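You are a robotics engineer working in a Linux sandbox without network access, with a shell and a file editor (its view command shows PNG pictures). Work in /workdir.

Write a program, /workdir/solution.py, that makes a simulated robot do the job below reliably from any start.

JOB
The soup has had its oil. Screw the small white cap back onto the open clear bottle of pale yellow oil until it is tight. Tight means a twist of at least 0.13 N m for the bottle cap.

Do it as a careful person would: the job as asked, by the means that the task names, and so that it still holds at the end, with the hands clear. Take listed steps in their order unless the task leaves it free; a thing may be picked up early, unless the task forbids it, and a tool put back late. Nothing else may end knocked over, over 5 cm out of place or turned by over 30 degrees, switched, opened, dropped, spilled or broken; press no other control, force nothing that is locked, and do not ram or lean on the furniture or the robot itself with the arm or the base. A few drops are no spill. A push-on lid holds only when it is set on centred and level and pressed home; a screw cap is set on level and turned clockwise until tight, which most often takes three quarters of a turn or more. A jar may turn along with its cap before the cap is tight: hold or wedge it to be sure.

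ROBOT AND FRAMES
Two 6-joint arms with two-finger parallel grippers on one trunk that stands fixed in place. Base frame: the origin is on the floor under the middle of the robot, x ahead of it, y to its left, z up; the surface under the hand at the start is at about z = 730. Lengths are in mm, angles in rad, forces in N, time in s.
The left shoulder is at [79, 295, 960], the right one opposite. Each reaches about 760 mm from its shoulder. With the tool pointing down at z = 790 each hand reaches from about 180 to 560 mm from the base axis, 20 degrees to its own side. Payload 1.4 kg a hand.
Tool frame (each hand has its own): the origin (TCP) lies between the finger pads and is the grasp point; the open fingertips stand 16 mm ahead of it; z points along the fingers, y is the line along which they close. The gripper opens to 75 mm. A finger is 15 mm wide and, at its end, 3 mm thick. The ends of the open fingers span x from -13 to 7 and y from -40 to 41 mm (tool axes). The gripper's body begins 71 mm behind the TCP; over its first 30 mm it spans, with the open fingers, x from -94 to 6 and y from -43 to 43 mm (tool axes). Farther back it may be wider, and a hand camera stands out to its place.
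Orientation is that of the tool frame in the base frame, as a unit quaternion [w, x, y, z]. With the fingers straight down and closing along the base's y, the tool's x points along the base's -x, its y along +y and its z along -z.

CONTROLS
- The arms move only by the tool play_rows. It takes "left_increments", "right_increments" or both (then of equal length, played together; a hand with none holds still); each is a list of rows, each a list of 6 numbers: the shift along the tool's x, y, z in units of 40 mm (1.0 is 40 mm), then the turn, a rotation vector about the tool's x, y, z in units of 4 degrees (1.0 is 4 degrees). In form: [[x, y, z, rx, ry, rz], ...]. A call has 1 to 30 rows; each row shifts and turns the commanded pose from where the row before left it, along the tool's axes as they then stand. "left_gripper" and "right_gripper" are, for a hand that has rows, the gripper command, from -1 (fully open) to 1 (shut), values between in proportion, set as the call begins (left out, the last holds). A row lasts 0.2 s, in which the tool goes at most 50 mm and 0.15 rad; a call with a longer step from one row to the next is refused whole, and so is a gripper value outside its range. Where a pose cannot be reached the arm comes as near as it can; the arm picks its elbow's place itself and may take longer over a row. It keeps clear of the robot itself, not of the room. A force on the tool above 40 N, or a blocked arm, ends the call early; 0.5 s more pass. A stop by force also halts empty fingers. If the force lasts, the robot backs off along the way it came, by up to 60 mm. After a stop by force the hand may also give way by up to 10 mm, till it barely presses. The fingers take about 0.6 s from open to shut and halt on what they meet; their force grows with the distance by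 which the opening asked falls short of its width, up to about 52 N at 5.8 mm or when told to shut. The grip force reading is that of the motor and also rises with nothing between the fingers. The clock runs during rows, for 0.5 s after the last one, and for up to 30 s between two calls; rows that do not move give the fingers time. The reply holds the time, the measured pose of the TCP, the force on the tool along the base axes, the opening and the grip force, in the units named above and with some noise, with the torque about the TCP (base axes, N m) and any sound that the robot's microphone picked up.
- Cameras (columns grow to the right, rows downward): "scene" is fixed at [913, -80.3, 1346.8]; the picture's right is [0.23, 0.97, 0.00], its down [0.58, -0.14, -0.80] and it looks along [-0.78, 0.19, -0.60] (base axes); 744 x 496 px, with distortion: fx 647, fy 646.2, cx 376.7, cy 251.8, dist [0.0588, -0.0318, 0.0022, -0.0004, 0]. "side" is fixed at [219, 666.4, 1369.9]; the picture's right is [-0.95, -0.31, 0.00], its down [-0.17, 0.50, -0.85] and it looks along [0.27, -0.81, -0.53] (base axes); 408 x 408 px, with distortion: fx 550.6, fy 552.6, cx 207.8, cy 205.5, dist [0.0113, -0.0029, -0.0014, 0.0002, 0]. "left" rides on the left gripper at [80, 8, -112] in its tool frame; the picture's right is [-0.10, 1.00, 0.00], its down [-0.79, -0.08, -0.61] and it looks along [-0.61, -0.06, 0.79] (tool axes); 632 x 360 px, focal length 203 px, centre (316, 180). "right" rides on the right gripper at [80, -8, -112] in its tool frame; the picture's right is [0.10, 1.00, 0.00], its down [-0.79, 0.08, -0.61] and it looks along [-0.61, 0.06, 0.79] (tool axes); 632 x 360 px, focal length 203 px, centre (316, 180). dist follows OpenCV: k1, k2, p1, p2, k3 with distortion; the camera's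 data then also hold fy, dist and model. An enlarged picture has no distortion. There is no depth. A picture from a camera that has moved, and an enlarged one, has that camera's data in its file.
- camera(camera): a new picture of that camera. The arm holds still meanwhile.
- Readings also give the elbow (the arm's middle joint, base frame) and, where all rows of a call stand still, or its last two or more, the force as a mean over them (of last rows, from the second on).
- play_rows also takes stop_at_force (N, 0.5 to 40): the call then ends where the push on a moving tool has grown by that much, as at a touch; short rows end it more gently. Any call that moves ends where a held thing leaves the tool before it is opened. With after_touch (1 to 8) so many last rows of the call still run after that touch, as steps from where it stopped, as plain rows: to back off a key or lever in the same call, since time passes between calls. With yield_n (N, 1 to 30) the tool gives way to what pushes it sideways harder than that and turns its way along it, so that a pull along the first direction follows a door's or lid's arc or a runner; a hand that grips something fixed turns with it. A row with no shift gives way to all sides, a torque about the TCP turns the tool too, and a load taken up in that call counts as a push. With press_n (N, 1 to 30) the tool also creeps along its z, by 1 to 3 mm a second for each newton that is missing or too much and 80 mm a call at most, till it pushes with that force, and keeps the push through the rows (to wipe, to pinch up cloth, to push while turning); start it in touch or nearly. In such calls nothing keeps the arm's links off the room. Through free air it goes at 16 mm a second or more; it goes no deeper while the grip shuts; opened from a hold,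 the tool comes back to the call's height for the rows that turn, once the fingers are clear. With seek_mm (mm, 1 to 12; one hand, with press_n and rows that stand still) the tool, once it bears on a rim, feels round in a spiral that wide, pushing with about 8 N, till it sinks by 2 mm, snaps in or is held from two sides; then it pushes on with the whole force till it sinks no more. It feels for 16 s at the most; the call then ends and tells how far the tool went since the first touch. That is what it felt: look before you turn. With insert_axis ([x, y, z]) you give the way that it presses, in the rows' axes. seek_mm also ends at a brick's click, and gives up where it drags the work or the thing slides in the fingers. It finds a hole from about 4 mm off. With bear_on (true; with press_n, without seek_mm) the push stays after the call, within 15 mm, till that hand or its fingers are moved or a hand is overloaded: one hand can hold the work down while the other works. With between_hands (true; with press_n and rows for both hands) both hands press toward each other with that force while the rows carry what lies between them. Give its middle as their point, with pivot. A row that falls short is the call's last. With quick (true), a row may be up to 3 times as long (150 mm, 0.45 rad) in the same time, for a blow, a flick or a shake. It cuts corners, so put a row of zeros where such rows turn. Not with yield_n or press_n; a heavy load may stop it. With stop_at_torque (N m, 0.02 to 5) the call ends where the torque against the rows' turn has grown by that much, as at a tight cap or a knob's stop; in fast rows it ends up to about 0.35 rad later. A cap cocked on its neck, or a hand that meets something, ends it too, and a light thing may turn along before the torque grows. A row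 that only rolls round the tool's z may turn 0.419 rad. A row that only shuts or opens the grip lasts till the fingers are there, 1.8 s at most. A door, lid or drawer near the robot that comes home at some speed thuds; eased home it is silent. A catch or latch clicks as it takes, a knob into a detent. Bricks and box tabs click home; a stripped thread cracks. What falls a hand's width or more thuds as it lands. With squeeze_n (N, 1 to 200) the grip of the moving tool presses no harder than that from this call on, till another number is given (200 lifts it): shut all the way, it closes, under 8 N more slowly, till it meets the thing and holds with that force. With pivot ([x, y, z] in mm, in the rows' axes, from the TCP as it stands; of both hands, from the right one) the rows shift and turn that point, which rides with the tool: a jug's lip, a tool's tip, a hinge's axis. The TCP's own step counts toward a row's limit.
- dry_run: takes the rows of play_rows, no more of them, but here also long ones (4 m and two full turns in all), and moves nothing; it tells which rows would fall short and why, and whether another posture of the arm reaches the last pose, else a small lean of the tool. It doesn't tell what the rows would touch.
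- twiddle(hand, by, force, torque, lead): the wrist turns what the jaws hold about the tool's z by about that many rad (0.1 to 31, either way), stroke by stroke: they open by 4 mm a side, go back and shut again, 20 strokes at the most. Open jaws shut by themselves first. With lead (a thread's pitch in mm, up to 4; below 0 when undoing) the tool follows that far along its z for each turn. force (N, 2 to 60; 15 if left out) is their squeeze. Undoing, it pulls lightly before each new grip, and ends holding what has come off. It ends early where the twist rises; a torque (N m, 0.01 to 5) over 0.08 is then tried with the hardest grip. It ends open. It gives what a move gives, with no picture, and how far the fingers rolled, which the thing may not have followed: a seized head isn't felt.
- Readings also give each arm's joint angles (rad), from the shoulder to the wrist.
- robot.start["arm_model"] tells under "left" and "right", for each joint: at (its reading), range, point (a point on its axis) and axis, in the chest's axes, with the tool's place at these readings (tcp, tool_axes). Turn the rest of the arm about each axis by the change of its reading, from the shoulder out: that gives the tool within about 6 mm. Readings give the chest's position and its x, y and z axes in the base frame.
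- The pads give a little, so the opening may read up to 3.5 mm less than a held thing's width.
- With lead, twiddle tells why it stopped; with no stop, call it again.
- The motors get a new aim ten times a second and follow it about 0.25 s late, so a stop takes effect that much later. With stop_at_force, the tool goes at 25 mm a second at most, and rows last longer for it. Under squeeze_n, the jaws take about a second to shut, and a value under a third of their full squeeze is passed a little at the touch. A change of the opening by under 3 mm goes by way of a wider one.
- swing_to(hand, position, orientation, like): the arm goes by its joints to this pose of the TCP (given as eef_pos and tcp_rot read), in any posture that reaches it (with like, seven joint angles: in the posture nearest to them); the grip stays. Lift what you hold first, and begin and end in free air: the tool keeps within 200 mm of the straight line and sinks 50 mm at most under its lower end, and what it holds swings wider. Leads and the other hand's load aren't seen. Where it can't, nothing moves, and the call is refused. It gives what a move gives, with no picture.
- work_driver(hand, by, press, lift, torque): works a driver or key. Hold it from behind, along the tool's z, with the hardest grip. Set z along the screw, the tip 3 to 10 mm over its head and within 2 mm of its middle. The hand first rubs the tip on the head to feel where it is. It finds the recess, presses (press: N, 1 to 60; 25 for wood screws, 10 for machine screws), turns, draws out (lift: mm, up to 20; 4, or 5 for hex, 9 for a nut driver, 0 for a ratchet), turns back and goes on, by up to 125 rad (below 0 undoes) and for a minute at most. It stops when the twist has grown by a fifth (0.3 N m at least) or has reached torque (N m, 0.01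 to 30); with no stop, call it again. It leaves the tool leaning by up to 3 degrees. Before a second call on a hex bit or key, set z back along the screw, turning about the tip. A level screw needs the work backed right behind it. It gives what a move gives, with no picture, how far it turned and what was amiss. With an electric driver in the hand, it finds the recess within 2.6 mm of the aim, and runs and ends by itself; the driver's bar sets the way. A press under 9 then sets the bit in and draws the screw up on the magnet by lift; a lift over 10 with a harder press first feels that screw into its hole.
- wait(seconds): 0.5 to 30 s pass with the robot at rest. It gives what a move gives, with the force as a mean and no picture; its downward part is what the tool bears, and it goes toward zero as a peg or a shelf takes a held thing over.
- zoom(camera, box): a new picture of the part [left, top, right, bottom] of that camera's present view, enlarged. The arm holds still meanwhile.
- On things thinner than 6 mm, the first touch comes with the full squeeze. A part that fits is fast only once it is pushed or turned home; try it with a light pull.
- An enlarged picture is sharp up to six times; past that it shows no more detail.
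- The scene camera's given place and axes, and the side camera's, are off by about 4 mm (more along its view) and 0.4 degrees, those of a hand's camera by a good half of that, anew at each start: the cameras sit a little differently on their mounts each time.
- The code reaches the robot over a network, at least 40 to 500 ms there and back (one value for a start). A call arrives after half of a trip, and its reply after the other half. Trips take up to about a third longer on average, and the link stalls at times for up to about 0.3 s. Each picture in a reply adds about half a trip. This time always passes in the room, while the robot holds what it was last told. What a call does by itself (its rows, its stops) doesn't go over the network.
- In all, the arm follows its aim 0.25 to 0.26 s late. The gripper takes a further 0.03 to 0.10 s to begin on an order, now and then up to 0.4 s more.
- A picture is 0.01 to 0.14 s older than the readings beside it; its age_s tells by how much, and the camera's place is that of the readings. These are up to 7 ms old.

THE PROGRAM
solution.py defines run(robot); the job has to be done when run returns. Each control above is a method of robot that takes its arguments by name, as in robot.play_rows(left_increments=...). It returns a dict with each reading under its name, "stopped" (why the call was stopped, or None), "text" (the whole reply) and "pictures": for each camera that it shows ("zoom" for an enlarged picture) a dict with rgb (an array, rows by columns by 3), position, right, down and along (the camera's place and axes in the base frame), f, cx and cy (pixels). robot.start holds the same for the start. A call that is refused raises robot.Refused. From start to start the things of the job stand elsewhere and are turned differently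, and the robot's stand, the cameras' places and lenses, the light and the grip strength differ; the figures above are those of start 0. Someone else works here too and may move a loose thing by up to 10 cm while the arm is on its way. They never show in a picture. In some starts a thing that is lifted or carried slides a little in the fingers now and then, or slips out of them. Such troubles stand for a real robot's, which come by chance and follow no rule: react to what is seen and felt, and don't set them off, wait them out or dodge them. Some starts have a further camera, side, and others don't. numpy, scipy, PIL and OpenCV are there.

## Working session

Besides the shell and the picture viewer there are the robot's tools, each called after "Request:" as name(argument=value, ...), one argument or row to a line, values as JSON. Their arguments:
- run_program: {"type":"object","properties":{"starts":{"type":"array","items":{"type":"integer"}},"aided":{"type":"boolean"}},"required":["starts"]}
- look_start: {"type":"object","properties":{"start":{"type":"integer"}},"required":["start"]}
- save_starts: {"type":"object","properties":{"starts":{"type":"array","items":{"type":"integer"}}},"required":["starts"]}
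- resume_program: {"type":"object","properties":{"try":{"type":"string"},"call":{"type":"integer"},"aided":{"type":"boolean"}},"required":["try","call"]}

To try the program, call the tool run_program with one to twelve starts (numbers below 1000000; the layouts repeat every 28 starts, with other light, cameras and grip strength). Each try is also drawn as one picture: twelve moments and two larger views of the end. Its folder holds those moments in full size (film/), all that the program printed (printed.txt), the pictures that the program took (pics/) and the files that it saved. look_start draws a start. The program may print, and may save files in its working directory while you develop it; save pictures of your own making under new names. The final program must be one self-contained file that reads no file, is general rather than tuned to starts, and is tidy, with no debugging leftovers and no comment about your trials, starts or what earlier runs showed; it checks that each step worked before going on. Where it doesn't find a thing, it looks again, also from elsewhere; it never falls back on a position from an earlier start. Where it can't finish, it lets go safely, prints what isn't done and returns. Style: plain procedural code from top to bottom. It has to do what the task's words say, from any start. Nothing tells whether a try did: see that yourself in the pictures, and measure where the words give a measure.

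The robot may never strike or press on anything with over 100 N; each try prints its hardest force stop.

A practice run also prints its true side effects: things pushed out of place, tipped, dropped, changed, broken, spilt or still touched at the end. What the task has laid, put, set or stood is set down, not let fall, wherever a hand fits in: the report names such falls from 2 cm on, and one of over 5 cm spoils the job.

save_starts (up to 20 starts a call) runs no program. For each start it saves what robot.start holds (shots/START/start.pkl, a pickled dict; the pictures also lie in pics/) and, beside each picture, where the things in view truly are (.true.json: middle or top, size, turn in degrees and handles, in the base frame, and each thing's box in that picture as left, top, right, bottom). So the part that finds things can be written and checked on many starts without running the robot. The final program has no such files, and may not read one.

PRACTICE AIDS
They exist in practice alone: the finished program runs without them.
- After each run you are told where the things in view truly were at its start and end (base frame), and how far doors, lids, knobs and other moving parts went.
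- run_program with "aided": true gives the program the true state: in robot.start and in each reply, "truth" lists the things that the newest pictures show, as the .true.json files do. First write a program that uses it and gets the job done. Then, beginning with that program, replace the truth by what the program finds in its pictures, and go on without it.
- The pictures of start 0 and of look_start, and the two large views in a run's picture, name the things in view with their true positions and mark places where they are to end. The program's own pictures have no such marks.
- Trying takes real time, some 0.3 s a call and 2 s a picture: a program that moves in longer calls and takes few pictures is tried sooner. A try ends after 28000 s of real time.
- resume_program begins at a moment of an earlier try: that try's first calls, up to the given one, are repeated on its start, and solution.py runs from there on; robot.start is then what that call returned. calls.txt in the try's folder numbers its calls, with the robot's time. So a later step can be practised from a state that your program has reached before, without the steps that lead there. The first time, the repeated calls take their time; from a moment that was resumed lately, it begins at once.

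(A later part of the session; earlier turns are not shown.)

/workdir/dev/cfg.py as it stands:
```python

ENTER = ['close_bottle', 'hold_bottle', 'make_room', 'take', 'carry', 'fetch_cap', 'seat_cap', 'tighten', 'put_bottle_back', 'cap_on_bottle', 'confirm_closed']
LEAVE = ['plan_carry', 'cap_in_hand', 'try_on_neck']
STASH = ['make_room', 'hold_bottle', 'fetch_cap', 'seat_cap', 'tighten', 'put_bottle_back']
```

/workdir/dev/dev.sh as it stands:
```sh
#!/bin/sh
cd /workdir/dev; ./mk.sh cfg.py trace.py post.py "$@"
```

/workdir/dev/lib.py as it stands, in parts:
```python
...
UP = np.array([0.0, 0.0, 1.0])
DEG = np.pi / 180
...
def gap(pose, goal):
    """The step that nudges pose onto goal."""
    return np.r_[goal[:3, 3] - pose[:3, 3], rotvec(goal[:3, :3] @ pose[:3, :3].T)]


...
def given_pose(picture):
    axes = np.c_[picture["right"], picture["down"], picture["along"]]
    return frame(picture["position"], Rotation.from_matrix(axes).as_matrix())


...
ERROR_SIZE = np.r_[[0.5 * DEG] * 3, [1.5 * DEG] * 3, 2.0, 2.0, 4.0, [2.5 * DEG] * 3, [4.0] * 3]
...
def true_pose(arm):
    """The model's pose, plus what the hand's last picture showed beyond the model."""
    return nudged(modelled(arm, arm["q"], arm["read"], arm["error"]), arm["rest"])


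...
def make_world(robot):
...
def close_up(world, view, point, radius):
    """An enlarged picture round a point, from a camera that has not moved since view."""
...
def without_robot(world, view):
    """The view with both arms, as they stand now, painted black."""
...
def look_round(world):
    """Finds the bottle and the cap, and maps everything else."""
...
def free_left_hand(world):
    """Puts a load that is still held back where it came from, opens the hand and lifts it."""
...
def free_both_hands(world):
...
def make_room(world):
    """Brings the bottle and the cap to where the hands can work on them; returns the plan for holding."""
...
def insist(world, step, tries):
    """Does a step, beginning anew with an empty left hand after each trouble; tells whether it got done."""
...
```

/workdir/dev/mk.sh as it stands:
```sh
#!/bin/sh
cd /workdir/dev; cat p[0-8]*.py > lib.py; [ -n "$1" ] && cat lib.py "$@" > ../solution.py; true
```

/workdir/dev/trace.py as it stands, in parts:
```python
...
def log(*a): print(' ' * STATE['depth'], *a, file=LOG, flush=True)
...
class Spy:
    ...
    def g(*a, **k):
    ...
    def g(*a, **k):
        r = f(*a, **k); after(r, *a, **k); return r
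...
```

Request:
run_program(
  starts=[250479,702387,834309,691038,613365,27246,845050,39867,210986,33167,466780,978762],
)

```text
start 250479: the program ran to its end; ended at 329 s after 169 calls; force stops 0; side effects: none; picture: runs/067_start250479/film.png
truly, at the start (base frame, mm): almond oil bottle middle [412.0, 24.0, 805.0], turned 81.0 degrees; marrow piece middle [411.0, -141.0, 825.0], turned 90.0 degrees; green pepper piece middle [439.0, -102.0, 824.0], turned 90.0 degrees; tomato piece middle [434.0, -145.0, 821.0], turned 90.0 degrees; cabbage piece middle [455.0, -74.0, 825.0], turned 90.0 degrees; marrow piece middle [450.0, -123.0, 823.0], turned 90.0 degrees; bottle cap middle [402.0, -256.0, 867.0], turned 87.0 degrees; cabbage piece middle [468.0, -100.0, 825.0], turned 90.0 degrees; green pepper piece middle [470.0, -114.0, 825.0], turned 90.0 degrees; onion piece middle [471.0, -55.0, 823.0], turned 90.0 degrees; marrow piece middle [448.0, -181.0, 824.0], turned 90.0 degrees; onion piece middle [478.0, -80.0, 823.0], turned 90.0 degrees; marrow piece middle [486.0, -110.0, 825.0], turned 90.0 degrees; tomato piece middle [478.0, -143.0, 820.0], turned 90.0 degrees; onion piece middle [476.0, -178.0, 823.0], turned 90.0 degrees; tomato piece middle [501.0, -90.0, 822.0], turned 90.0 degrees
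truly, at the end (base frame, mm): almond oil bottle middle [418.0, 21.0, 805.0], turned 80.0 degrees; bottle cap middle [402.0, -256.0, 867.0], turned 87.0 degrees; olive oil bottle middle [402.0, -256.0, 804.0], turned 87.0 degrees; salt shaker middle [360.0, 420.0, 774.0], turned 100.0 degrees; marrow piece middle [466.0, -201.0, 825.0], turned 90.0 degrees; marrow piece middle [448.0, -181.0, 824.0], turned 90.0 degrees; marrow piece middle [411.0, -141.0, 825.0], turned 90.0 degrees; onion piece middle [476.0, -178.0, 823.0], turned 90.0 degrees; tomato piece middle [434.0, -145.0, 821.0], turned 90.0 degrees; marrow piece middle [500.0, -196.0, 822.0], turned 90.0 degrees; pepper shaker middle [350.0, 500.0, 774.0], turned 70.0 degrees; cabbage piece middle [505.0, -178.0, 826.0], turned 90.0 degrees; steel ladle middle [454.0, -449.0, 742.0], turned -126.0 degrees; marrow piece middle [450.0, -123.0, 823.0], turned 90.0 degrees; tomato piece middle [478.0, -143.0, 820.0], turned 90.0 degrees; bottle cap middle [418.0, 21.0, 873.0], turned 13.0 degrees
The cap is on and tight: 0.36 N m after 278 degrees.

start 702387: the program ran to its end; ended at 339 s after 188 calls; force stops 0; side effects: none; picture: runs/067_start702387/film.png
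truly, at the start (base frame, mm): almond oil bottle middle [530.0, -76.0, 805.0], turned 15.0 degrees; marrow piece middle [411.0, -241.0, 825.0], turned 90.0 degrees; green pepper piece middle [439.0, -202.0, 824.0], turned 90.0 degrees; cabbage piece middle [456.0, -174.0, 825.0], turned 90.0 degrees; tomato piece middle [434.0, -244.0, 821.0], turned 90.0 degrees; marrow piece middle [450.0, -223.0, 823.0], turned 90.0 degrees; onion piece middle [471.0, -155.0, 823.0], turned 90.0 degrees; cabbage piece middle [468.0, -200.0, 825.0], turned 90.0 degrees; onion piece middle [478.0, -180.0, 823.0], turned 90.0 degrees; green pepper piece middle [470.0, -214.0, 825.0], turned 90.0 degrees; marrow piece middle [486.0, -210.0, 825.0], turned 90.0 degrees; marrow piece middle [448.0, -281.0, 824.0], turned 90.0 degrees; tomato piece middle [478.0, -242.0, 820.0], turned 90.0 degrees; marrow piece middle [508.0, -142.0, 825.0], turned 90.0 degrees; bottle cap middle [403.0, -355.0, 867.0], turned 87.0 degrees; tomato piece middle [501.0, -190.0, 822.0], turned 90.0 degrees
truly, at the end (base frame, mm): almond oil bottle middle [546.0, -89.0, 805.0], turned 15.0 degrees; bottle cap middle [403.0, -355.0, 867.0], turned 87.0 degrees; green pepper piece middle [427.0, -272.0, 825.0], turned 90.0 degrees; marrow piece middle [411.0, -241.0, 825.0], turned 90.0 degrees; marrow piece middle [448.0, -281.0, 824.0], turned 90.0 degrees; olive oil bottle middle [403.0, -355.0, 804.0], turned 87.0 degrees; salt shaker middle [360.0, 320.0, 774.0], turned 100.0 degrees; marrow piece middle [466.0, -301.0, 825.0], turned 90.0 degrees; tomato piece middle [434.0, -244.0, 821.0], turned 90.0 degrees; onion piece middle [476.0, -278.0, 823.0], turned 90.0 degrees; pepper shaker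 middle [350.0, 400.0, 774.0], turned 70.0 degrees; marrow piece middle [450.0, -223.0, 823.0], turned 90.0 degrees; green pepper piece middle [439.0, -202.0, 824.0], turned 90.0 degrees; marrow piece middle [500.0, -296.0, 822.0], turned 90.0 degrees; tomato piece middle [478.0, -242.0, 820.0], turned 90.0 degrees; cabbage piece middle [505.0, -278.0, 826.0], turned 90.0 degrees
The cap is on and tight: 0.33 N m after 278 degrees.

start 834309: the program ran to its end; ended at 553 s after 253 calls; force stops 0; side effects: none; picture: runs/067_start834309/film.png
truly, at the start (base frame, mm): almond oil bottle middle [494.0, -78.0, 805.0], turned 9.0 degrees; green pepper piece middle [439.0, -202.0, 824.0], turned 90.0 degrees; cabbage piece middle [455.0, -174.0, 825.0], turned 90.0 degrees; marrow piece middle [411.0, -241.0, 825.0], turned 90.0 degrees; onion piece middle [471.0, -155.0, 823.0], turned 90.0 degrees; marrow piece middle [450.0, -223.0, 823.0], turned 90.0 degrees; cabbage piece middle [468.0, -200.0, 825.0], turned 90.0 degrees; tomato piece middle [434.0, -245.0, 821.0], turned 90.0 degrees; onion piece middle [478.0, -180.0, 823.0], turned 90.0 degrees; green pepper piece middle [470.0, -214.0, 825.0], turned 90.0 degrees; marrow piece middle [486.0, -210.0, 825.0], turned 90.0 degrees; marrow piece middle [508.0, -142.0, 825.0], turned 90.0 degrees; pumpkin piece middle [506.0, -162.0, 822.0], turned 90.0 degrees; tomato piece middle [501.0, -190.0, 822.0], turned 90.0 degrees; marrow piece middle [448.0, -281.0, 824.0], turned 90.0 degrees; tomato piece middle [478.0, -243.0, 820.0], turned 90.0 degrees
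truly, at the end (base frame, mm): almond oil bottle middle [501.0, -88.0, 805.0], turned 7.0 degrees; bottle cap middle [403.0, -356.0, 867.0], turned 87.0 degrees; marrow piece middle [411.0, -241.0, 825.0], turned 90.0 degrees; olive oil bottle middle [403.0, -356.0, 804.0], turned 87.0 degrees; marrow piece middle [448.0, -281.0, 824.0], turned 90.0 degrees; salt shaker middle [360.0, 320.0, 774.0], turned 100.0 degrees; marrow piece middle [466.0, -301.0, 825.0], turned 90.0 degrees; tomato piece middle [434.0, -245.0, 821.0], turned 90.0 degrees; onion piece middle [476.0, -278.0, 823.0], turned 90.0 degrees; pepper shaker middle [350.0, 400.0, 774.0], turned 70.0 degrees; marrow piece middle [450.0, -223.0, 823.0], turned 90.0 degrees; green pepper piece middle [439.0, -202.0, 824.0], turned 90.0 degrees; marrow piece middle [500.0, -296.0, 822.0], turned 90.0 degrees; tomato piece middle [478.0, -243.0, 820.0], turned 90.0 degrees; cabbage piece middle [505.0, -278.0, 826.0], turned 90.0 degrees; green pepper piece middle [470.0, -214.0, 825.0], turned 90.0 degrees
Trouble: the left hand was stopped on its way: stopped in row 11 (left hand): the held thing left the tool; the commanded pose is now the measured one
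The cap is on and tight: 0.35 N m after 278 degrees.

start 691038: the program ran to its end; ended at 322 s after 189 calls; force stops 0; side effects: none; picture: runs/067_start691038/film.png
truly, at the start (base frame, mm): almond oil bottle middle [568.0, -34.0, 805.0], turned 28.0 degrees; green pepper piece middle [489.0, -152.0, 824.0], turned 90.0 degrees; cabbage piece middle [505.0, -124.0, 825.0], turned 90.0 degrees; tomato piece middle [484.0, -195.0, 821.0], turned 90.0 degrees; marrow piece middle [500.0, -173.0, 823.0], turned 90.0 degrees; onion piece middle [521.0, -105.0, 823.0], turned 90.0 degrees; bottle cap middle [452.0, -306.0, 867.0], turned 87.0 degrees; cabbage piece middle [518.0, -150.0, 825.0], turned 90.0 degrees; onion piece middle [528.0, -130.0, 823.0], turned 90.0 degrees; marrow piece middle [498.0, -231.0, 824.0], turned 90.0 degrees; marrow piece middle [536.0, -160.0, 825.0], turned 90.0 degrees; tomato piece middle [528.0, -193.0, 820.0], turned 90.0 degrees; salt shaker middle [410.0, 370.0, 774.0], turned 100.0 degrees; marrow piece middle [558.0, -92.0, 825.0], turned 90.0 degrees; tomato piece middle [551.0, -140.0, 822.0], turned 90.0 degrees; pumpkin piece middle [556.0, -112.0, 822.0], turned 90.0 degrees
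truly, at the end (base frame, mm): almond oil bottle middle [584.0, -44.0, 805.0], turned 35.0 degrees; bottle cap middle [452.0, -306.0, 867.0], turned 87.0 degrees; salt shaker middle [410.0, 370.0, 774.0], turned 100.0 degrees; olive oil bottle middle [452.0, -306.0, 804.0], turned 87.0 degrees; green pepper piece middle [477.0, -222.0, 825.0], turned 90.0 degrees; marrow piece middle [461.0, -191.0, 825.0], turned 90.0 degrees; pepper shaker middle [400.0, 450.0, 774.0], turned 70.0 degrees; marrow piece middle [498.0, -231.0, 824.0], turned 90.0 degrees; marrow piece middle [516.0, -251.0, 825.0], turned 90.0 degrees; tomato piece middle [484.0, -195.0, 821.0], turned 90.0 degrees; onion piece middle [526.0, -228.0, 823.0], turned 90.0 degrees; marrow piece middle [500.0, -173.0, 823.0], turned 90.0 degrees; marrow piece middle [550.0, -246.0, 822.0], turned 90.0 degrees; green pepper piece middle [489.0, -152.0, 824.0], turned 90.0 degrees; cabbage piece middle [555.0, -228.0, 826.0], turned 90.0 degrees; tomato piece middle [528.0, -193.0, 820.0], turned 90.0 degrees
The cap is on and tight: 0.32 N m after 276 degrees.

start 613365: the program ran to its end; ended at 867 s after 372 calls; force stops 0; side effects: none; picture: runs/067_start613365/film.png
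truly, at the start (base frame, mm): almond oil bottle middle [469.0, -35.0, 805.0], turned 141.0 degrees; bottle cap middle [453.0, -305.0, 867.0], turned 87.0 degrees; green pepper piece middle [489.0, -152.0, 824.0], turned 90.0 degrees; tomato piece middle [484.0, -194.0, 821.0], turned 90.0 degrees; marrow piece middle [500.0, -173.0, 823.0], turned 90.0 degrees; cabbage piece middle [505.0, -124.0, 825.0], turned 90.0 degrees; marrow piece middle [498.0, -231.0, 824.0], turned 90.0 degrees; cabbage piece middle [518.0, -150.0, 825.0], turned 90.0 degrees; onion piece middle [528.0, -130.0, 823.0], turned 90.0 degrees; tomato piece middle [528.0, -192.0, 820.0], turned 90.0 degrees; marrow piece middle [536.0, -160.0, 825.0], turned 90.0 degrees; marrow piece middle [516.0, -251.0, 825.0], turned 90.0 degrees; olive oil bottle middle [453.0, -305.0, 804.0], turned 87.0 degrees; onion piece middle [526.0, -228.0, 823.0], turned 90.0 degrees; tomato piece middle [551.0, -140.0, 822.0], turned 90.0 degrees; pumpkin piece middle [556.0, -112.0, 822.0], turned 90.0 degrees
truly, at the end (base frame, mm): almond oil bottle middle [469.0, -35.0, 805.0], turned 141.0 degrees; bottle cap middle [453.0, -305.0, 867.0], turned 87.0 degrees; olive oil bottle middle [453.0, -305.0, 804.0], turned 87.0 degrees; marrow piece middle [498.0, -231.0, 824.0], turned 90.0 degrees; marrow piece middle [516.0, -251.0, 825.0], turned 90.0 degrees; salt shaker middle [410.0, 370.0, 774.0], turned 100.0 degrees; tomato piece middle [484.0, -194.0, 821.0], turned 90.0 degrees; pepper shaker middle [400.0, 450.0, 774.0], turned 70.0 degrees; onion piece middle [526.0, -228.0, 823.0], turned 90.0 degrees; marrow piece middle [550.0, -246.0, 822.0], turned 90.0 degrees; marrow piece middle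 [500.0, -173.0, 823.0], turned 90.0 degrees; tomato piece middle [528.0, -192.0, 820.0], turned 90.0 degrees; steel ladle middle [505.0, -498.0, 742.0], turned -126.0 degrees; green pepper piece middle [489.0, -152.0, 824.0], turned 90.0 degrees; marrow piece middle [588.0, -239.0, 823.0], turned 90.0 degrees; cabbage piece middle [518.0, -150.0, 825.0], turned 90.0 degrees
Trouble: the bottle is not where it was
Trouble: the open bottle is nowhere to be seen
Trouble: the open bottle is nowhere to be seen
Trouble: the open bottle is nowhere to be seen
Trouble: the upright cap is nowhere to be seen
Trouble: the upright cap is nowhere to be seen
Trouble: the upright cap is nowhere to be seen
Trouble: the upright cap is nowhere to be seen
Not done: the cap is not tight on the bottle.

start 27246: the program ran to its end; ended at 315 s after 190 calls; force stops 0; side effects: none; picture: runs/067_start27246/film.png
truly, at the start (base frame, mm): almond oil bottle middle [501.0, 11.0, 805.0], turned 143.0 degrees; marrow piece middle [461.0, -141.0, 825.0], turned 90.0 degrees; bottle cap middle [452.0, -256.0, 867.0], turned 87.0 degrees; green pepper piece middle [489.0, -102.0, 824.0], turned 90.0 degrees; tomato piece middle [484.0, -145.0, 821.0], turned 90.0 degrees; marrow piece middle [500.0, -123.0, 823.0], turned 90.0 degrees; cabbage piece middle [505.0, -74.0, 825.0], turned 90.0 degrees; marrow piece middle [498.0, -181.0, 824.0], turned 90.0 degrees; cabbage piece middle [518.0, -100.0, 825.0], turned 90.0 degrees; green pepper piece middle [520.0, -114.0, 825.0], turned 90.0 degrees; onion piece middle [521.0, -55.0, 823.0], turned 90.0 degrees; onion piece middle [528.0, -80.0, 823.0], turned 90.0 degrees; olive oil bottle middle [452.0,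 -256.0, 804.0], turned 87.0 degrees; tomato piece middle [528.0, -143.0, 820.0], turned 90.0 degrees; marrow piece middle [516.0, -201.0, 825.0], turned 90.0 degrees; marrow piece middle [536.0, -110.0, 825.0], turned 90.0 degrees
truly, at the end (base frame, mm): almond oil bottle middle [487.0, 14.0, 805.0], turned 145.0 degrees; bottle cap middle [453.0, -256.0, 867.0], turned 87.0 degrees; salt shaker middle [410.0, 420.0, 774.0], turned 100.0 degrees; olive oil bottle middle [453.0, -256.0, 804.0], turned 87.0 degrees; green pepper piece middle [477.0, -172.0, 825.0], turned 90.0 degrees; marrow piece middle [516.0, -201.0, 825.0], turned 90.0 degrees; marrow piece middle [498.0, -181.0, 824.0], turned 90.0 degrees; pepper shaker middle [400.0, 500.0, 774.0], turned 70.0 degrees; marrow piece middle [461.0, -141.0, 825.0], turned 90.0 degrees; tomato piece middle [484.0, -145.0, 821.0], turned 90.0 degrees; onion piece middle [526.0, -178.0, 823.0], turned 90.0 degrees; marrow piece middle [550.0, -196.0, 822.0], turned 90.0 degrees; cabbage piece middle [555.0, -178.0, 826.0], turned 90.0 degrees; steel ladle middle [504.0, -449.0, 742.0], turned -126.0 degrees; marrow piece middle [500.0, -123.0, 823.0], turned 90.0 degrees; cabbage piece middle [556.0, -171.0, 826.0], turned 90.0 degrees
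The cap is on and tight: 0.43 N m after 278 degrees.

start 845050: the program ran to its end; ended at 1152 s after 498 calls; force stops 0; side effects: almond oil tipped; spilled 37 ml or g; almond oil was pushed out of place; something was spilt; picture: runs/067_start845050/film.png
truly, at the start (base frame, mm): almond oil bottle middle [350.0, -102.0, 802.0], turned 93.0 degrees; bottle cap middle [452.0, -306.0, 867.0], turned 87.0 degrees; marrow piece middle [461.0, -191.0, 825.0], turned 90.0 degrees; tomato piece middle [484.0, -195.0, 821.0], turned 90.0 degrees; marrow piece middle [498.0, -231.0, 824.0], turned 90.0 degrees; green pepper piece middle [489.0, -152.0, 824.0], turned 90.0 degrees; marrow piece middle [500.0, -173.0, 823.0], turned 90.0 degrees; olive oil bottle middle [452.0, -306.0, 804.0], turned 87.0 degrees; marrow piece middle [516.0, -251.0, 825.0], turned 90.0 degrees; green pepper piece middle [520.0, -164.0, 825.0], turned 90.0 degrees; cabbage piece middle [505.0, -124.0, 825.0], turned 90.0 degrees; cabbage piece middle [518.0, -150.0, 825.0], turned 90.0 degrees; onion piece middle [526.0, -228.0, 823.0], turned 90.0 degrees; tomato piece middle [528.0, -193.0, 820.0], turned 90.0 degrees; marrow piece middle [536.0, -160.0, 825.0], turned 90.0 degrees; onion piece middle [528.0, -130.0, 823.0], turned 90.0 degrees
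truly, at the end (base frame, mm): almond oil bottle middle [352.0, -170.0, 748.0], turned -165.0 degrees; bottle cap middle [452.0, -306.0, 867.0], turned 87.0 degrees; salt shaker middle [410.0, 370.0, 774.0], turned 100.0 degrees; olive oil bottle middle [452.0, -306.0, 804.0], turned 87.0 degrees; pepper shaker middle [400.0, 450.0, 774.0], turned 70.0 degrees; marrow piece middle [461.0, -191.0, 825.0], turned 90.0 degrees; marrow piece middle [498.0, -231.0, 824.0], turned 90.0 degrees; marrow piece middle [516.0, -251.0, 825.0], turned 90.0 degrees; tomato piece middle [484.0, -195.0, 821.0], turned 90.0 degrees; onion piece middle [526.0, -228.0, 823.0], turned 90.0 degrees; marrow piece middle [500.0, -173.0, 823.0], turned 90.0 degrees; marrow piece middle [550.0, -246.0, 822.0], turned 90.0 degrees; green pepper piece middle [489.0, -152.0, 824.0], turned 90.0 degrees; cabbage piece middle [555.0, -228.0, 826.0], turned 90.0 degrees; tomato piece middle [528.0, -193.0, 820.0], turned 90.0 degrees; green pepper piece middle [520.0, -164.0, 825.0], turned 90.0 degrees
Trouble: the bottle does not come down to the table
Trouble: the open bottle is nowhere to be seen
Trouble: the open bottle is nowhere to be seen
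Trouble: the open bottle is nowhere to be seen
Trouble: the open bottle is nowhere to be seen
Trouble: the open bottle is nowhere to be seen
Trouble: the open bottle is nowhere to be seen
Trouble: the open bottle is nowhere to be seen
Trouble: the open bottle is nowhere to be seen
Trouble: the open bottle is nowhere to be seen
Trouble: the open bottle is nowhere to be seen
Not done: the bottle is not back in its place.
Not done: the cap is not tight on the bottle.

start 39867: the program ran to its end; ended at 339 s after 198 calls; force stops 0; side effects: none; picture: runs/067_start39867/film.png
truly, at the start (base frame, mm): almond oil bottle middle [478.0, 30.0, 802.0], turned 7.0 degrees; green pepper piece middle [439.0, -152.0, 824.0], turned 90.0 degrees; cabbage piece middle [455.0, -124.0, 825.0], turned 90.0 degrees; onion piece middle [454.0, -136.0, 825.0], turned 90.0 degrees; onion piece middle [471.0, -105.0, 823.0], turned 90.0 degrees; tomato piece middle [434.0, -195.0, 821.0], turned 90.0 degrees; marrow piece middle [450.0, -173.0, 823.0], turned 90.0 degrees; cabbage piece middle [468.0, -150.0, 825.0], turned 90.0 degrees; onion piece middle [478.0, -130.0, 823.0], turned 90.0 degrees; marrow piece middle [486.0, -160.0, 825.0], turned 90.0 degrees; bottle cap middle [402.0, -306.0, 867.0], turned 87.0 degrees; marrow piece middle [448.0, -231.0, 824.0], turned 90.0 degrees; marrow piece middle [508.0, -92.0, 825.0], turned 90.0 degrees; pumpkin piece middle [506.0, -112.0, 822.0], turned 90.0 degrees; tomato piece middle [501.0, -140.0, 822.0], turned 90.0 degrees; tomato piece middle [478.0, -193.0, 820.0], turned 90.0 degrees
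truly, at the end (base frame, mm): almond oil bottle middle [474.0, 44.0, 802.0], turned 7.0 degrees; bottle cap middle [402.0, -306.0, 867.0], turned 87.0 degrees; olive oil bottle middle [402.0, -306.0, 804.0], turned 87.0 degrees; salt shaker middle [360.0, 370.0, 774.0], turned 100.0 degrees; marrow piece middle [448.0, -231.0, 824.0], turned 90.0 degrees; tomato piece middle [434.0, -195.0, 821.0], turned 90.0 degrees; onion piece middle [476.0, -228.0, 823.0], turned 90.0 degrees; marrow piece middle [500.0, -246.0, 822.0], turned 90.0 degrees; pepper shaker middle [350.0, 450.0, 774.0], turned 70.0 degrees; marrow piece middle [450.0, -173.0, 823.0], turned 90.0 degrees; tomato piece middle [478.0, -193.0, 820.0], turned 90.0 degrees; green pepper piece middle [439.0, -152.0, 824.0], turned 90.0 degrees; marrow piece middle [538.0, -239.0, 823.0], turned 90.0 degrees; cabbage piece middle [468.0, -150.0, 825.0], turned 90.0 degrees; tomato piece middle [517.0, -197.0, 824.0], turned 90.0 degrees; marrow piece middle [486.0, -160.0, 825.0], turned 90.0 degrees
The cap is on and tight: 0.38 N m after 278 degrees.

start 210986: the program ran to its end; ended at 305 s after 192 calls; force stops 0; side effects: none; picture: runs/067_start210986/film.png
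truly, at the start (base frame, mm): almond oil bottle middle [474.0, 31.0, 802.0], turned 103.0 degrees; green pepper piece middle [489.0, -152.0, 824.0], turned 90.0 degrees; cabbage piece middle [505.0, -124.0, 825.0], turned 90.0 degrees; onion piece middle [504.0, -136.0, 825.0], turned 90.0 degrees; tomato piece middle [484.0, -194.0, 821.0], turned 90.0 degrees; marrow piece middle [500.0, -173.0, 823.0], turned 90.0 degrees; onion piece middle [521.0, -105.0, 823.0], turned 90.0 degrees; cabbage piece middle [518.0, -150.0, 825.0], turned 90.0 degrees; onion piece middle [528.0, -130.0, 823.0], turned 90.0 degrees; bottle cap middle [453.0, -305.0, 867.0], turned 87.0 degrees; salt shaker middle [410.0, 370.0, 774.0], turned 100.0 degrees; marrow piece middle [498.0, -231.0, 824.0], turned 90.0 degrees; tomato piece middle [528.0, -192.0, 820.0], turned 90.0 degrees; marrow piece middle [558.0, -92.0, 825.0], turned 90.0 degrees; pumpkin piece middle [556.0, -112.0, 822.0], turned 90.0 degrees; tomato piece middle [551.0, -140.0, 822.0], turned 90.0 degrees
truly, at the end (base frame, mm): almond oil bottle middle [475.0, 34.0, 802.0], turned 103.0 degrees; bottle cap middle [453.0, -305.0, 867.0], turned 87.0 degrees; salt shaker middle [410.0, 370.0, 774.0], turned 100.0 degrees; olive oil bottle middle [453.0, -305.0, 804.0], turned 87.0 degrees; marrow piece middle [498.0, -231.0, 824.0], turned 90.0 degrees; pepper shaker middle [400.0, 450.0, 774.0], turned 70.0 degrees; tomato piece middle [484.0, -194.0, 821.0], turned 90.0 degrees; onion piece middle [526.0, -228.0, 823.0], turned 90.0 degrees; marrow piece middle [500.0, -173.0, 823.0], turned 90.0 degrees; marrow piece middle [550.0, -246.0, 822.0], turned 90.0 degrees; green pepper piece middle [489.0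, -152.0, 824.0], turned 90.0 degrees; tomato piece middle [528.0, -192.0, 820.0], turned 90.0 degrees; bottle cap middle [475.0, 34.0, 870.0], turned -107.0 degrees; cabbage piece middle [518.0, -150.0, 825.0], turned 90.0 degrees; onion piece middle [504.0, -136.0, 825.0], turned 90.0 degrees; tomato piece middle [567.0, -197.0, 824.0], turned 90.0 degrees
The cap is on and tight: 0.36 N m after 278 degrees.

start 33167: the program ran to its end; ended at 389 s after 232 calls; force stops 0; side effects: none; picture: runs/067_start33167/film.png
truly, at the start (base frame, mm): almond oil bottle middle [550.0, 93.0, 802.0], turned -41.0 degrees; marrow piece middle [511.0, -141.0, 825.0], turned 90.0 degrees; green pepper piece middle [539.0, -102.0, 824.0], turned 90.0 degrees; tomato piece middle [534.0, -144.0, 821.0], turned 90.0 degrees; bottle cap middle [503.0, -255.0, 867.0], turned 87.0 degrees; cabbage piece middle [555.0, -74.0, 825.0], turned 90.0 degrees; marrow piece middle [550.0, -123.0, 823.0], turned 90.0 degrees; cabbage piece middle [568.0, -100.0, 825.0], turned 90.0 degrees; salt shaker middle [460.0, 420.0, 774.0], turned 100.0 degrees; onion piece middle [571.0, -55.0, 823.0], turned 90.0 degrees; marrow piece middle [548.0, -181.0, 824.0], turned 90.0 degrees; onion piece middle [578.0, -80.0, 823.0], turned 90.0 degrees; marrow piece middle [586.0, -110.0, 825.0], turned 90.0 degrees; tomato piece middle [578.0, -142.0, 820.0], turned 90.0 degrees; olive oil bottle middle [503.0, -255.0, 804.0], turned 87.0 degrees; marrow piece middle [566.0, -201.0, 825.0], turned 90.0 degrees
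truly, at the end (base frame, mm): almond oil bottle middle [545.0, 110.0, 802.0], turned -49.0 degrees; bottle cap middle [503.0, -255.0, 867.0], turned 87.0 degrees; salt shaker middle [460.0, 420.0, 774.0], turned 100.0 degrees; olive oil bottle middle [503.0, -255.0, 804.0], turned 87.0 degrees; bottle cap middle [545.0, 110.0, 870.0], turned 129.0 degrees; pepper shaker middle [450.0, 500.0, 774.0], turned 70.0 degrees; marrow piece middle [511.0, -141.0, 825.0], turned 90.0 degrees; marrow piece middle [548.0, -181.0, 824.0], turned 90.0 degrees; marrow piece middle [566.0, -201.0, 825.0], turned 90.0 degrees; tomato piece middle [534.0, -144.0, 821.0], turned 90.0 degrees; onion piece middle [576.0, -178.0, 823.0], turned 90.0 degrees; marrow piece middle [550.0, -123.0, 823.0], turned 90.0 degrees; marrow piece middle [600.0, -196.0, 822.0], turned 90.0 degrees; green pepper piece middle [539.0, -102.0, 824.0], turned 90.0 degrees; cabbage piece middle [605.0, -178.0, 826.0], turned 90.0 degrees; tomato piece middle [578.0, -142.0, 820.0], turned 90.0 degrees
Trouble: the left hand was stopped on its way: stopped in row 2 (left hand): the held thing left the tool; the commanded pose is now the measured one
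The cap is on and tight: 0.43 N m after 295 degrees.

start 466780: the program ran to its end; ended at 215 s after 123 calls; force stops 0; side effects: none; picture: runs/067_start466780/film.png
truly, at the start (base frame, mm): almond oil bottle middle [371.0, 105.0, 802.0], turned -148.0 degrees; bottle cap middle [354.0, 410.0, 738.0], turned 135.0 degrees; pumpkin piece middle [472.0, 243.0, 822.0], turned 135.0 degrees; marrow piece middle [509.0, 267.0, 824.0], turned 135.0 degrees; tomato piece middle [489.0, 220.0, 822.0], turned 135.0 degrees; green pepper piece middle [454.0, 168.0, 824.0], turned 135.0 degrees; marrow piece middle [518.0, 249.0, 823.0], turned 135.0 degrees; marrow piece middle [476.0, 161.0, 823.0], turned 135.0 degrees; tomato piece middle [536.0, 222.0, 821.0], turned 135.0 degrees; tomato piece middle [480.0, 134.0, 821.0], turned 135.0 degrees; tomato piece middle [509.0, 166.0, 820.0], turned 135.0 degrees; glass serving bowl middle [505.0, 191.0, 786.0], turned 135.0 degrees; tomato piece middle [540.0, 191.0, 824.0], turned 135.0 degrees; marrow piece middle [564.0, 237.0, 824.0], turned 135.0 degrees; marrow piece middle [516.0, 118.0, 824.0], turned 135.0 degrees; onion piece middle [533.0, 140.0, 823.0], turned 135.0 degrees
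truly, at the end (base frame, mm): almond oil bottle middle [372.0, 105.0, 802.0], turned -148.0 degrees; marrow piece middle [460.0, 259.0, 825.0], turned 135.0 degrees; onion piece middle [443.0, 224.0, 823.0], turned 135.0 degrees; pumpkin piece middle [472.0, 243.0, 822.0], turned 135.0 degrees; cabbage piece middle [445.0, 199.0, 825.0], turned 135.0 degrees; onion piece middle [466.0, 211.0, 823.0], turned 135.0 degrees; marrow piece middle [509.0, 267.0, 824.0], turned 135.0 degrees; tomato piece middle [489.0, 220.0, 822.0], turned 135.0 degrees; cabbage piece middle [472.0, 189.0, 825.0], turned 135.0 degrees; marrow piece middle [518.0, 249.0, 823.0], turned 135.0 degrees; green pepper piece middle [454.0, 168.0, 824.0], turned 135.0 degrees; bottle cap middle [372.0, 105.0, 870.0], turned -72.0 degrees; marrow piece middle [492.0, 195.0, 825.0], turned 135.0 degrees; marrow piece middle [476.0, 161.0, 823.0], turned 135.0 degrees; marrow piece middle [547.0, 254.0, 824.0], turned 135.0 degrees; tomato piece middle [536.0, 222.0, 821.0], turned 135.0 degrees
The cap is on and tight: 0.42 N m after 277 degrees.

start 978762: the program ran to its end; ended at 334 s after 169 calls; force stops 0; side effects: none; picture: runs/067_start978762/film.png
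truly, at the start (base frame, mm): almond oil bottle middle [318.0, -73.0, 802.0], turned -105.0 degrees; marrow piece middle [411.0, -191.0, 825.0], turned 90.0 degrees; bottle cap middle [403.0, -305.0, 867.0], turned 87.0 degrees; green pepper piece middle [439.0, -152.0, 824.0], turned 90.0 degrees; tomato piece middle [434.0, -194.0, 821.0], turned 90.0 degrees; marrow piece middle [450.0, -173.0, 823.0], turned 90.0 degrees; cabbage piece middle [455.0, -124.0, 825.0], turned 90.0 degrees; marrow piece middle [448.0, -231.0, 824.0], turned 90.0 degrees; cabbage piece middle [468.0, -150.0, 825.0], turned 90.0 degrees; green pepper piece middle [470.0, -164.0, 825.0], turned 90.0 degrees; onion piece middle [478.0, -130.0, 823.0], turned 90.0 degrees; onion piece middle [471.0, -105.0, 823.0], turned 90.0 degrees; tomato piece middle [478.0, -192.0, 820.0], turned 90.0 degrees; marrow piece middle [486.0, -160.0, 825.0], turned 90.0 degrees; marrow piece middle [466.0, -251.0, 825.0], turned 90.0 degrees; onion piece middle [476.0, -228.0, 823.0], turned 90.0 degrees
truly, at the end (base frame, mm): almond oil bottle middle [316.0, -59.0, 802.0], turned -109.0 degrees; bottle cap middle [403.0, -305.0, 867.0], turned 87.0 degrees; olive oil bottle middle [403.0, -305.0, 804.0], turned 87.0 degrees; salt shaker middle [360.0, 370.0, 774.0], turned 100.0 degrees; marrow piece middle [466.0, -251.0, 825.0], turned 90.0 degrees; marrow piece middle [448.0, -231.0, 824.0], turned 90.0 degrees; marrow piece middle [411.0, -191.0, 825.0], turned 90.0 degrees; tomato piece middle [434.0, -194.0, 821.0], turned 90.0 degrees; onion piece middle [476.0, -228.0, 823.0], turned 90.0 degrees; marrow piece middle [500.0, -246.0, 822.0], turned 90.0 degrees; cabbage piece middle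 [505.0, -228.0, 826.0], turned 90.0 degrees; pepper shaker middle [350.0, 450.0, 774.0], turned 70.0 degrees; marrow piece middle [450.0, -173.0, 823.0], turned 90.0 degrees; cabbage piece middle [506.0, -221.0, 826.0], turned 90.0 degrees; tomato piece middle [478.0, -192.0, 820.0], turned 90.0 degrees; green pepper piece middle [439.0, -152.0, 824.0], turned 90.0 degrees
The cap is on and tight: 0.35 N m after 278 degrees.
```

```bash
cd /workdir; ls runs/067_start845050 runs/067_start845050/film; ls runs/067_start845050/pics | grep png | head -60 | tr '\n' ' '; sed -n 1,50p runs/067_start845050/calls.txt | cut -c1-260
```

```text
runs/067_start845050:
calls.txt
film
film.png
pics
printed.txt
solution.py

runs/067_start845050/film:
00_0s.png
01_51s.png
02_91s.png
03_133s.png
04_204s.png
05_279s.png
06_445s.png
07_595s.png
08_785s.png
09_887s.png
10_1028s.png
11_1152s.png
000_left.png 000_right.png 000_scene.png 000_side.png 006_right.png 009_right.png 010_scene.png 011_side.png 013_left.png 014_zoom.png 017_left.png 018_zoom.png 024_left.png 025_zoom.png 056_right.png 059_right.png 060_scene.png 061_side.png 063_left.png 064_zoom.png 067_left.png 068_zoom.png 070_zoom.png 071_zoom.png 072_zoom.png 074_left.png 075_zoom.png 077_zoom.png 078_zoom.png 079_zoom.png 081_left.png 082_zoom.png 084_zoom.png 085_zoom.png 086_zoom.png 088_left.png 089_zoom.png 091_zoom.png 092_zoom.png 093_zoom.png 095_left.png 096_zoom.png 098_zoom.png 099_zoom.png 100_zoom.png 102_left.png 103_zoom.png 105_zoom.png 106_zoom.png 107_zoom.png 111_right.png 114_right.png 115_scene.png 116_side.png 118_left.png 119_zoom.png 122_left.png 123_zoom.png 124_zoom.png 126_zoom.png 1 10.1 s play_rows
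2 12.0 s play_rows
3 16.2 s play_rows
4 16.6 s camera
5 23.1 s play_rows
6 23.6 s camera
7 26.4 s camera
8 27.0 s camera
9 30.3 s play_rows
10 30.6 s camera
11 38.2 s zoom
12 42.2 s play_rows
13 42.6 s camera
14 51.1 s zoom
15 62.2 s play_rows
16 64.2 s play_rows
17 65.6 s play_rows
18 66.0 s camera
19 68.0 s zoom
20 70.0 s play_rows
21 71.5 s play_rows
22 73.2 s play_rows
23 74.3 s play_rows
24 75.4 s play_rows
25 76.5 s play_rows
26 78.2 s play_rows
27 79.3 s play_rows
28 80.8 s play_rows
29 83.9 s play_rows
30 85.6 s play_rows
31 87.9 s play_rows
32 89.4 s play_rows
33 91.0 s play_rows
34 93.9 s play_rows
35 96.2 s play_rows
36 98.7 s play_rows
37 100.4 s play_rows
38 101.9 s play_rows
39 105.3 s play_rows
40 106.5 s play_rows
41 110.6 s play_rows
42 111.0 s camera
43 117.7 s play_rows
44 118.0 s camera
45 122.3 s camera
46 122.9 s camera
47 126.2 s play_rows
48 126.6 s camera
49 132.7 s zoom
50 136.5 s play_rows
```

View /workdir/runs/067_start613365/film.png

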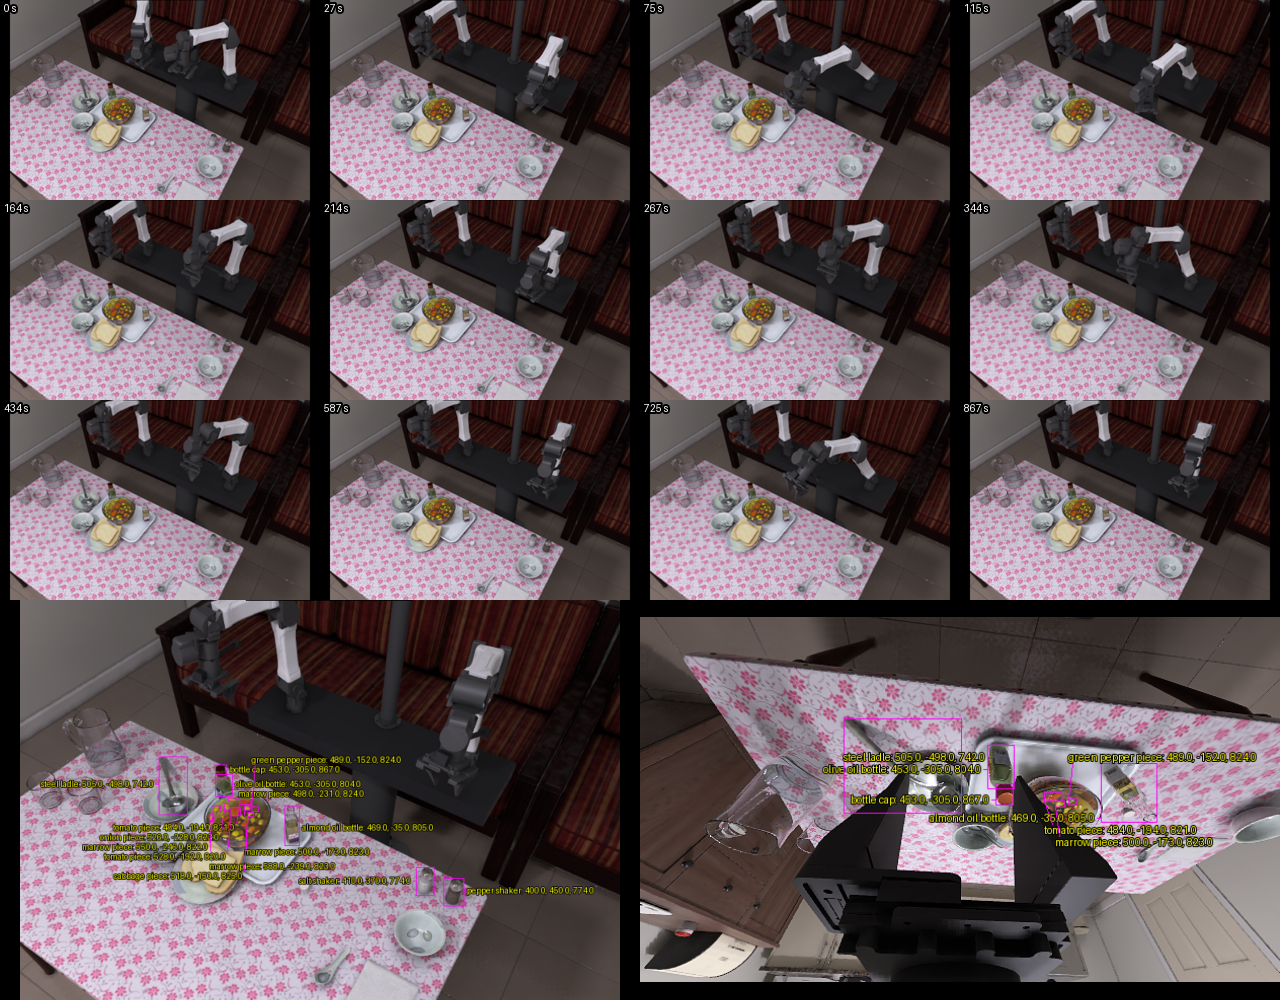

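```bash
cd /workdir/dev; cat > e28.py <<'EOF'

def job(robot):
    world = make_world(robot)
    world["first views"] = [without_robot(world, view) for view in world["views"]]
    def step(world):
        free_both_hands(world)
        look_round(world)
        make_room(world)
    insist(world, step, 1)
    try: free_left_hand(world)
    except Exception as e: log('E', e)
    for v in world['views']: log(v['name'], v['matches'], gap(given_pose(v), v['pose']) / np.r_[1,1,1,DEG,DEG,DEG])
    for h in ('left', 'right'): log(h, world[h]['error'] / ERROR_SIZE)
    pickle.dump(robot.start, open('start.pkl', 'wb'))
_move2 = move
def move(world, arm, *g, **k):
    r = _move2(world, arm, *g, **k)
    if 'load' in world:
        log('  at', true_pose(arm)[:3, 3], 'off', gap(g[-1], true_pose(arm)) / np.r_[1,1,1,DEG,DEG,DEG], 'w', arm['width'], 'F', r['left_force'], r['stopped'])
        if k.get('shift') in (5, 3, 14):
            for name in world['cameras'][:-2]:
                close_up(world, next(v for v in world['views'] if v['name'] == name), true_pose(arm)[:3, 3] - 60 * UP, 110)
    return r
EOF
./dev.sh e28.py; cd ..; python3 -c "
from PIL import Image
a=[Image.open('runs/067_start845050/'+f).convert('RGB') for f in ('film/02_91s.png','pics/060_scene.png','pics/061_side.png')]
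W=sum(i.width for i in a); m=Image.new('RGB',(W,max(i.height for i in a))); x=0
for i in a: m.paste(i,(x,0)); x+=i.width
m.save('v/a.png')"
```

```text
(no output)
```

View /workdir/v/a.png

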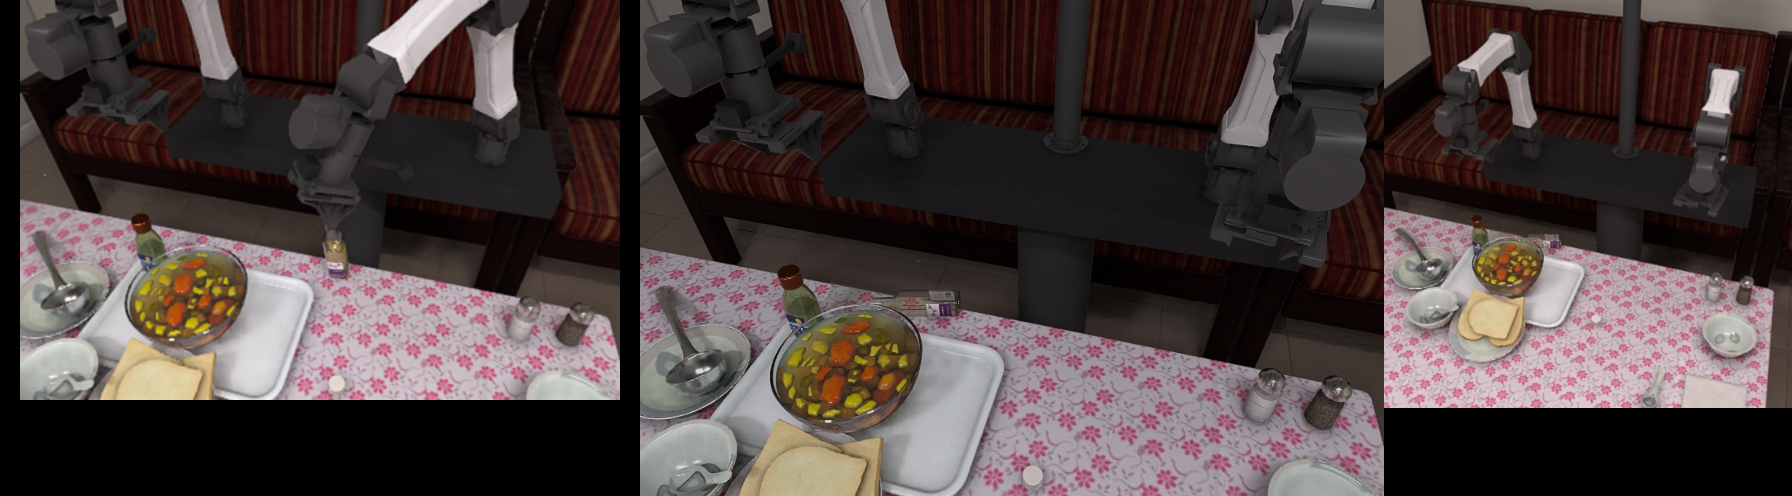

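Request:
run_program(
  starts=[613365,845050],
)

```text
start 613365: the program ran to its end; ended at 86 s after 34 calls; force stops 0; side effects: none; picture: runs/068_start613365/film.png
truly, at the start (base frame, mm): almond oil bottle middle [469.0, -35.0, 805.0], turned 141.0 degrees; bottle cap middle [453.0, -305.0, 867.0], turned 87.0 degrees; green pepper piece middle [489.0, -152.0, 824.0], turned 90.0 degrees; tomato piece middle [484.0, -194.0, 821.0], turned 90.0 degrees; marrow piece middle [500.0, -173.0, 823.0], turned 90.0 degrees; cabbage piece middle [505.0, -124.0, 825.0], turned 90.0 degrees; marrow piece middle [498.0, -231.0, 824.0], turned 90.0 degrees; cabbage piece middle [518.0, -150.0, 825.0], turned 90.0 degrees; onion piece middle [528.0, -130.0, 823.0], turned 90.0 degrees; tomato piece middle [528.0, -192.0, 820.0], turned 90.0 degrees; marrow piece middle [536.0, -160.0, 825.0], turned 90.0 degrees; marrow piece middle [516.0, -251.0, 825.0], turned 90.0 degrees; olive oil bottle middle [453.0, -305.0, 804.0], turned 87.0 degrees; onion piece middle [526.0, -228.0, 823.0], turned 90.0 degrees; tomato piece middle [551.0, -140.0, 822.0], turned 90.0 degrees; pumpkin piece middle [556.0, -112.0, 822.0], turned 90.0 degrees
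truly, at the end (base frame, mm): almond oil bottle middle [463.0, -30.0, 805.0], turned 141.0 degrees; onion piece middle [521.0, -105.0, 823.0], turned 90.0 degrees; cabbage piece middle [505.0, -124.0, 825.0], turned 90.0 degrees; marrow piece middle [558.0, -92.0, 825.0], turned 90.0 degrees; onion piece middle [504.0, -136.0, 825.0], turned 90.0 degrees; onion piece middle [528.0, -130.0, 823.0], turned 90.0 degrees; pumpkin piece middle [556.0, -112.0, 822.0], turned 90.0 degrees; green pepper piece middle [489.0, -152.0, 824.0], turned 90.0 degrees; cabbage piece middle [518.0, -150.0, 825.0], turned 90.0 degrees; tomato piece middle [551.0, -140.0, 822.0], turned 90.0 degrees; marrow piece middle [536.0, -160.0, 825.0], turned 90.0 degrees; marrow piece middle [500.0, -173.0, 823.0], turned 90.0 degrees; bottle cap middle [453.0, -305.0, 867.0], turned 87.0 degrees; cabbage piece middle [556.0, -157.0, 826.0], turned 90.0 degrees; green pepper piece middle [578.0, -144.0, 825.0], turned 90.0 degrees; cabbage piece middle [568.0, -156.0, 826.0], turned 90.0 degrees
Trouble: the left hand was stopped on its way: stopped in row 5 (left hand): the held thing left the tool; the commanded pose is now the measured one

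start 845050: the program ran to its end; ended at 151 s after 84 calls; force stops 0; side effects: none; picture: runs/068_start845050/film.png
truly, at the start (base frame, mm): almond oil bottle middle [350.0, -102.0, 802.0], turned 93.0 degrees; bottle cap middle [452.0, -306.0, 867.0], turned 87.0 degrees; marrow piece middle [461.0, -191.0, 825.0], turned 90.0 degrees; tomato piece middle [484.0, -195.0, 821.0], turned 90.0 degrees; marrow piece middle [498.0, -231.0, 824.0], turned 90.0 degrees; green pepper piece middle [489.0, -152.0, 824.0], turned 90.0 degrees; marrow piece middle [500.0, -173.0, 823.0], turned 90.0 degrees; olive oil bottle middle [452.0, -306.0, 804.0], turned 87.0 degrees; marrow piece middle [516.0, -251.0, 825.0], turned 90.0 degrees; green pepper piece middle [520.0, -164.0, 825.0], turned 90.0 degrees; cabbage piece middle [505.0, -124.0, 825.0], turned 90.0 degrees; cabbage piece middle [518.0, -150.0, 825.0], turned 90.0 degrees; onion piece middle [526.0, -228.0, 823.0], turned 90.0 degrees; tomato piece middle [528.0, -193.0, 820.0], turned 90.0 degrees; marrow piece middle [536.0, -160.0, 825.0], turned 90.0 degrees; onion piece middle [528.0, -130.0, 823.0], turned 90.0 degrees
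truly, at the end (base frame, mm): almond oil bottle middle [376.0, 39.0, 802.0], turned 93.0 degrees; bottle cap middle [452.0, -306.0, 867.0], turned 87.0 degrees; bottle cap middle [499.0, 139.0, 738.0], turned 90.0 degrees; olive oil bottle middle [452.0, -306.0, 804.0], turned 87.0 degrees; marrow piece middle [461.0, -191.0, 825.0], turned 90.0 degrees; marrow piece middle [558.0, -92.0, 825.0], turned 90.0 degrees; marrow piece middle [498.0, -231.0, 824.0], turned 90.0 degrees; marrow piece middle [516.0, -251.0, 825.0], turned 90.0 degrees; onion piece middle [521.0, -105.0, 823.0], turned 90.0 degrees; tomato piece middle [484.0, -195.0, 821.0], turned 90.0 degrees; pumpkin piece middle [556.0, -112.0, 822.0], turned 90.0 degrees; onion piece middle [526.0, -228.0, 823.0], turned 90.0 degrees; cabbage piece middle [505.0, -124.0, 825.0], turned 90.0 degrees; marrow piece middle [500.0, -173.0, 823.0], turned 90.0 degrees; onion piece middle [528.0, -130.0, 823.0], turned 90.0 degrees; salt shaker middle [410.0, 370.0, 774.0], turned 100.0 degrees
```

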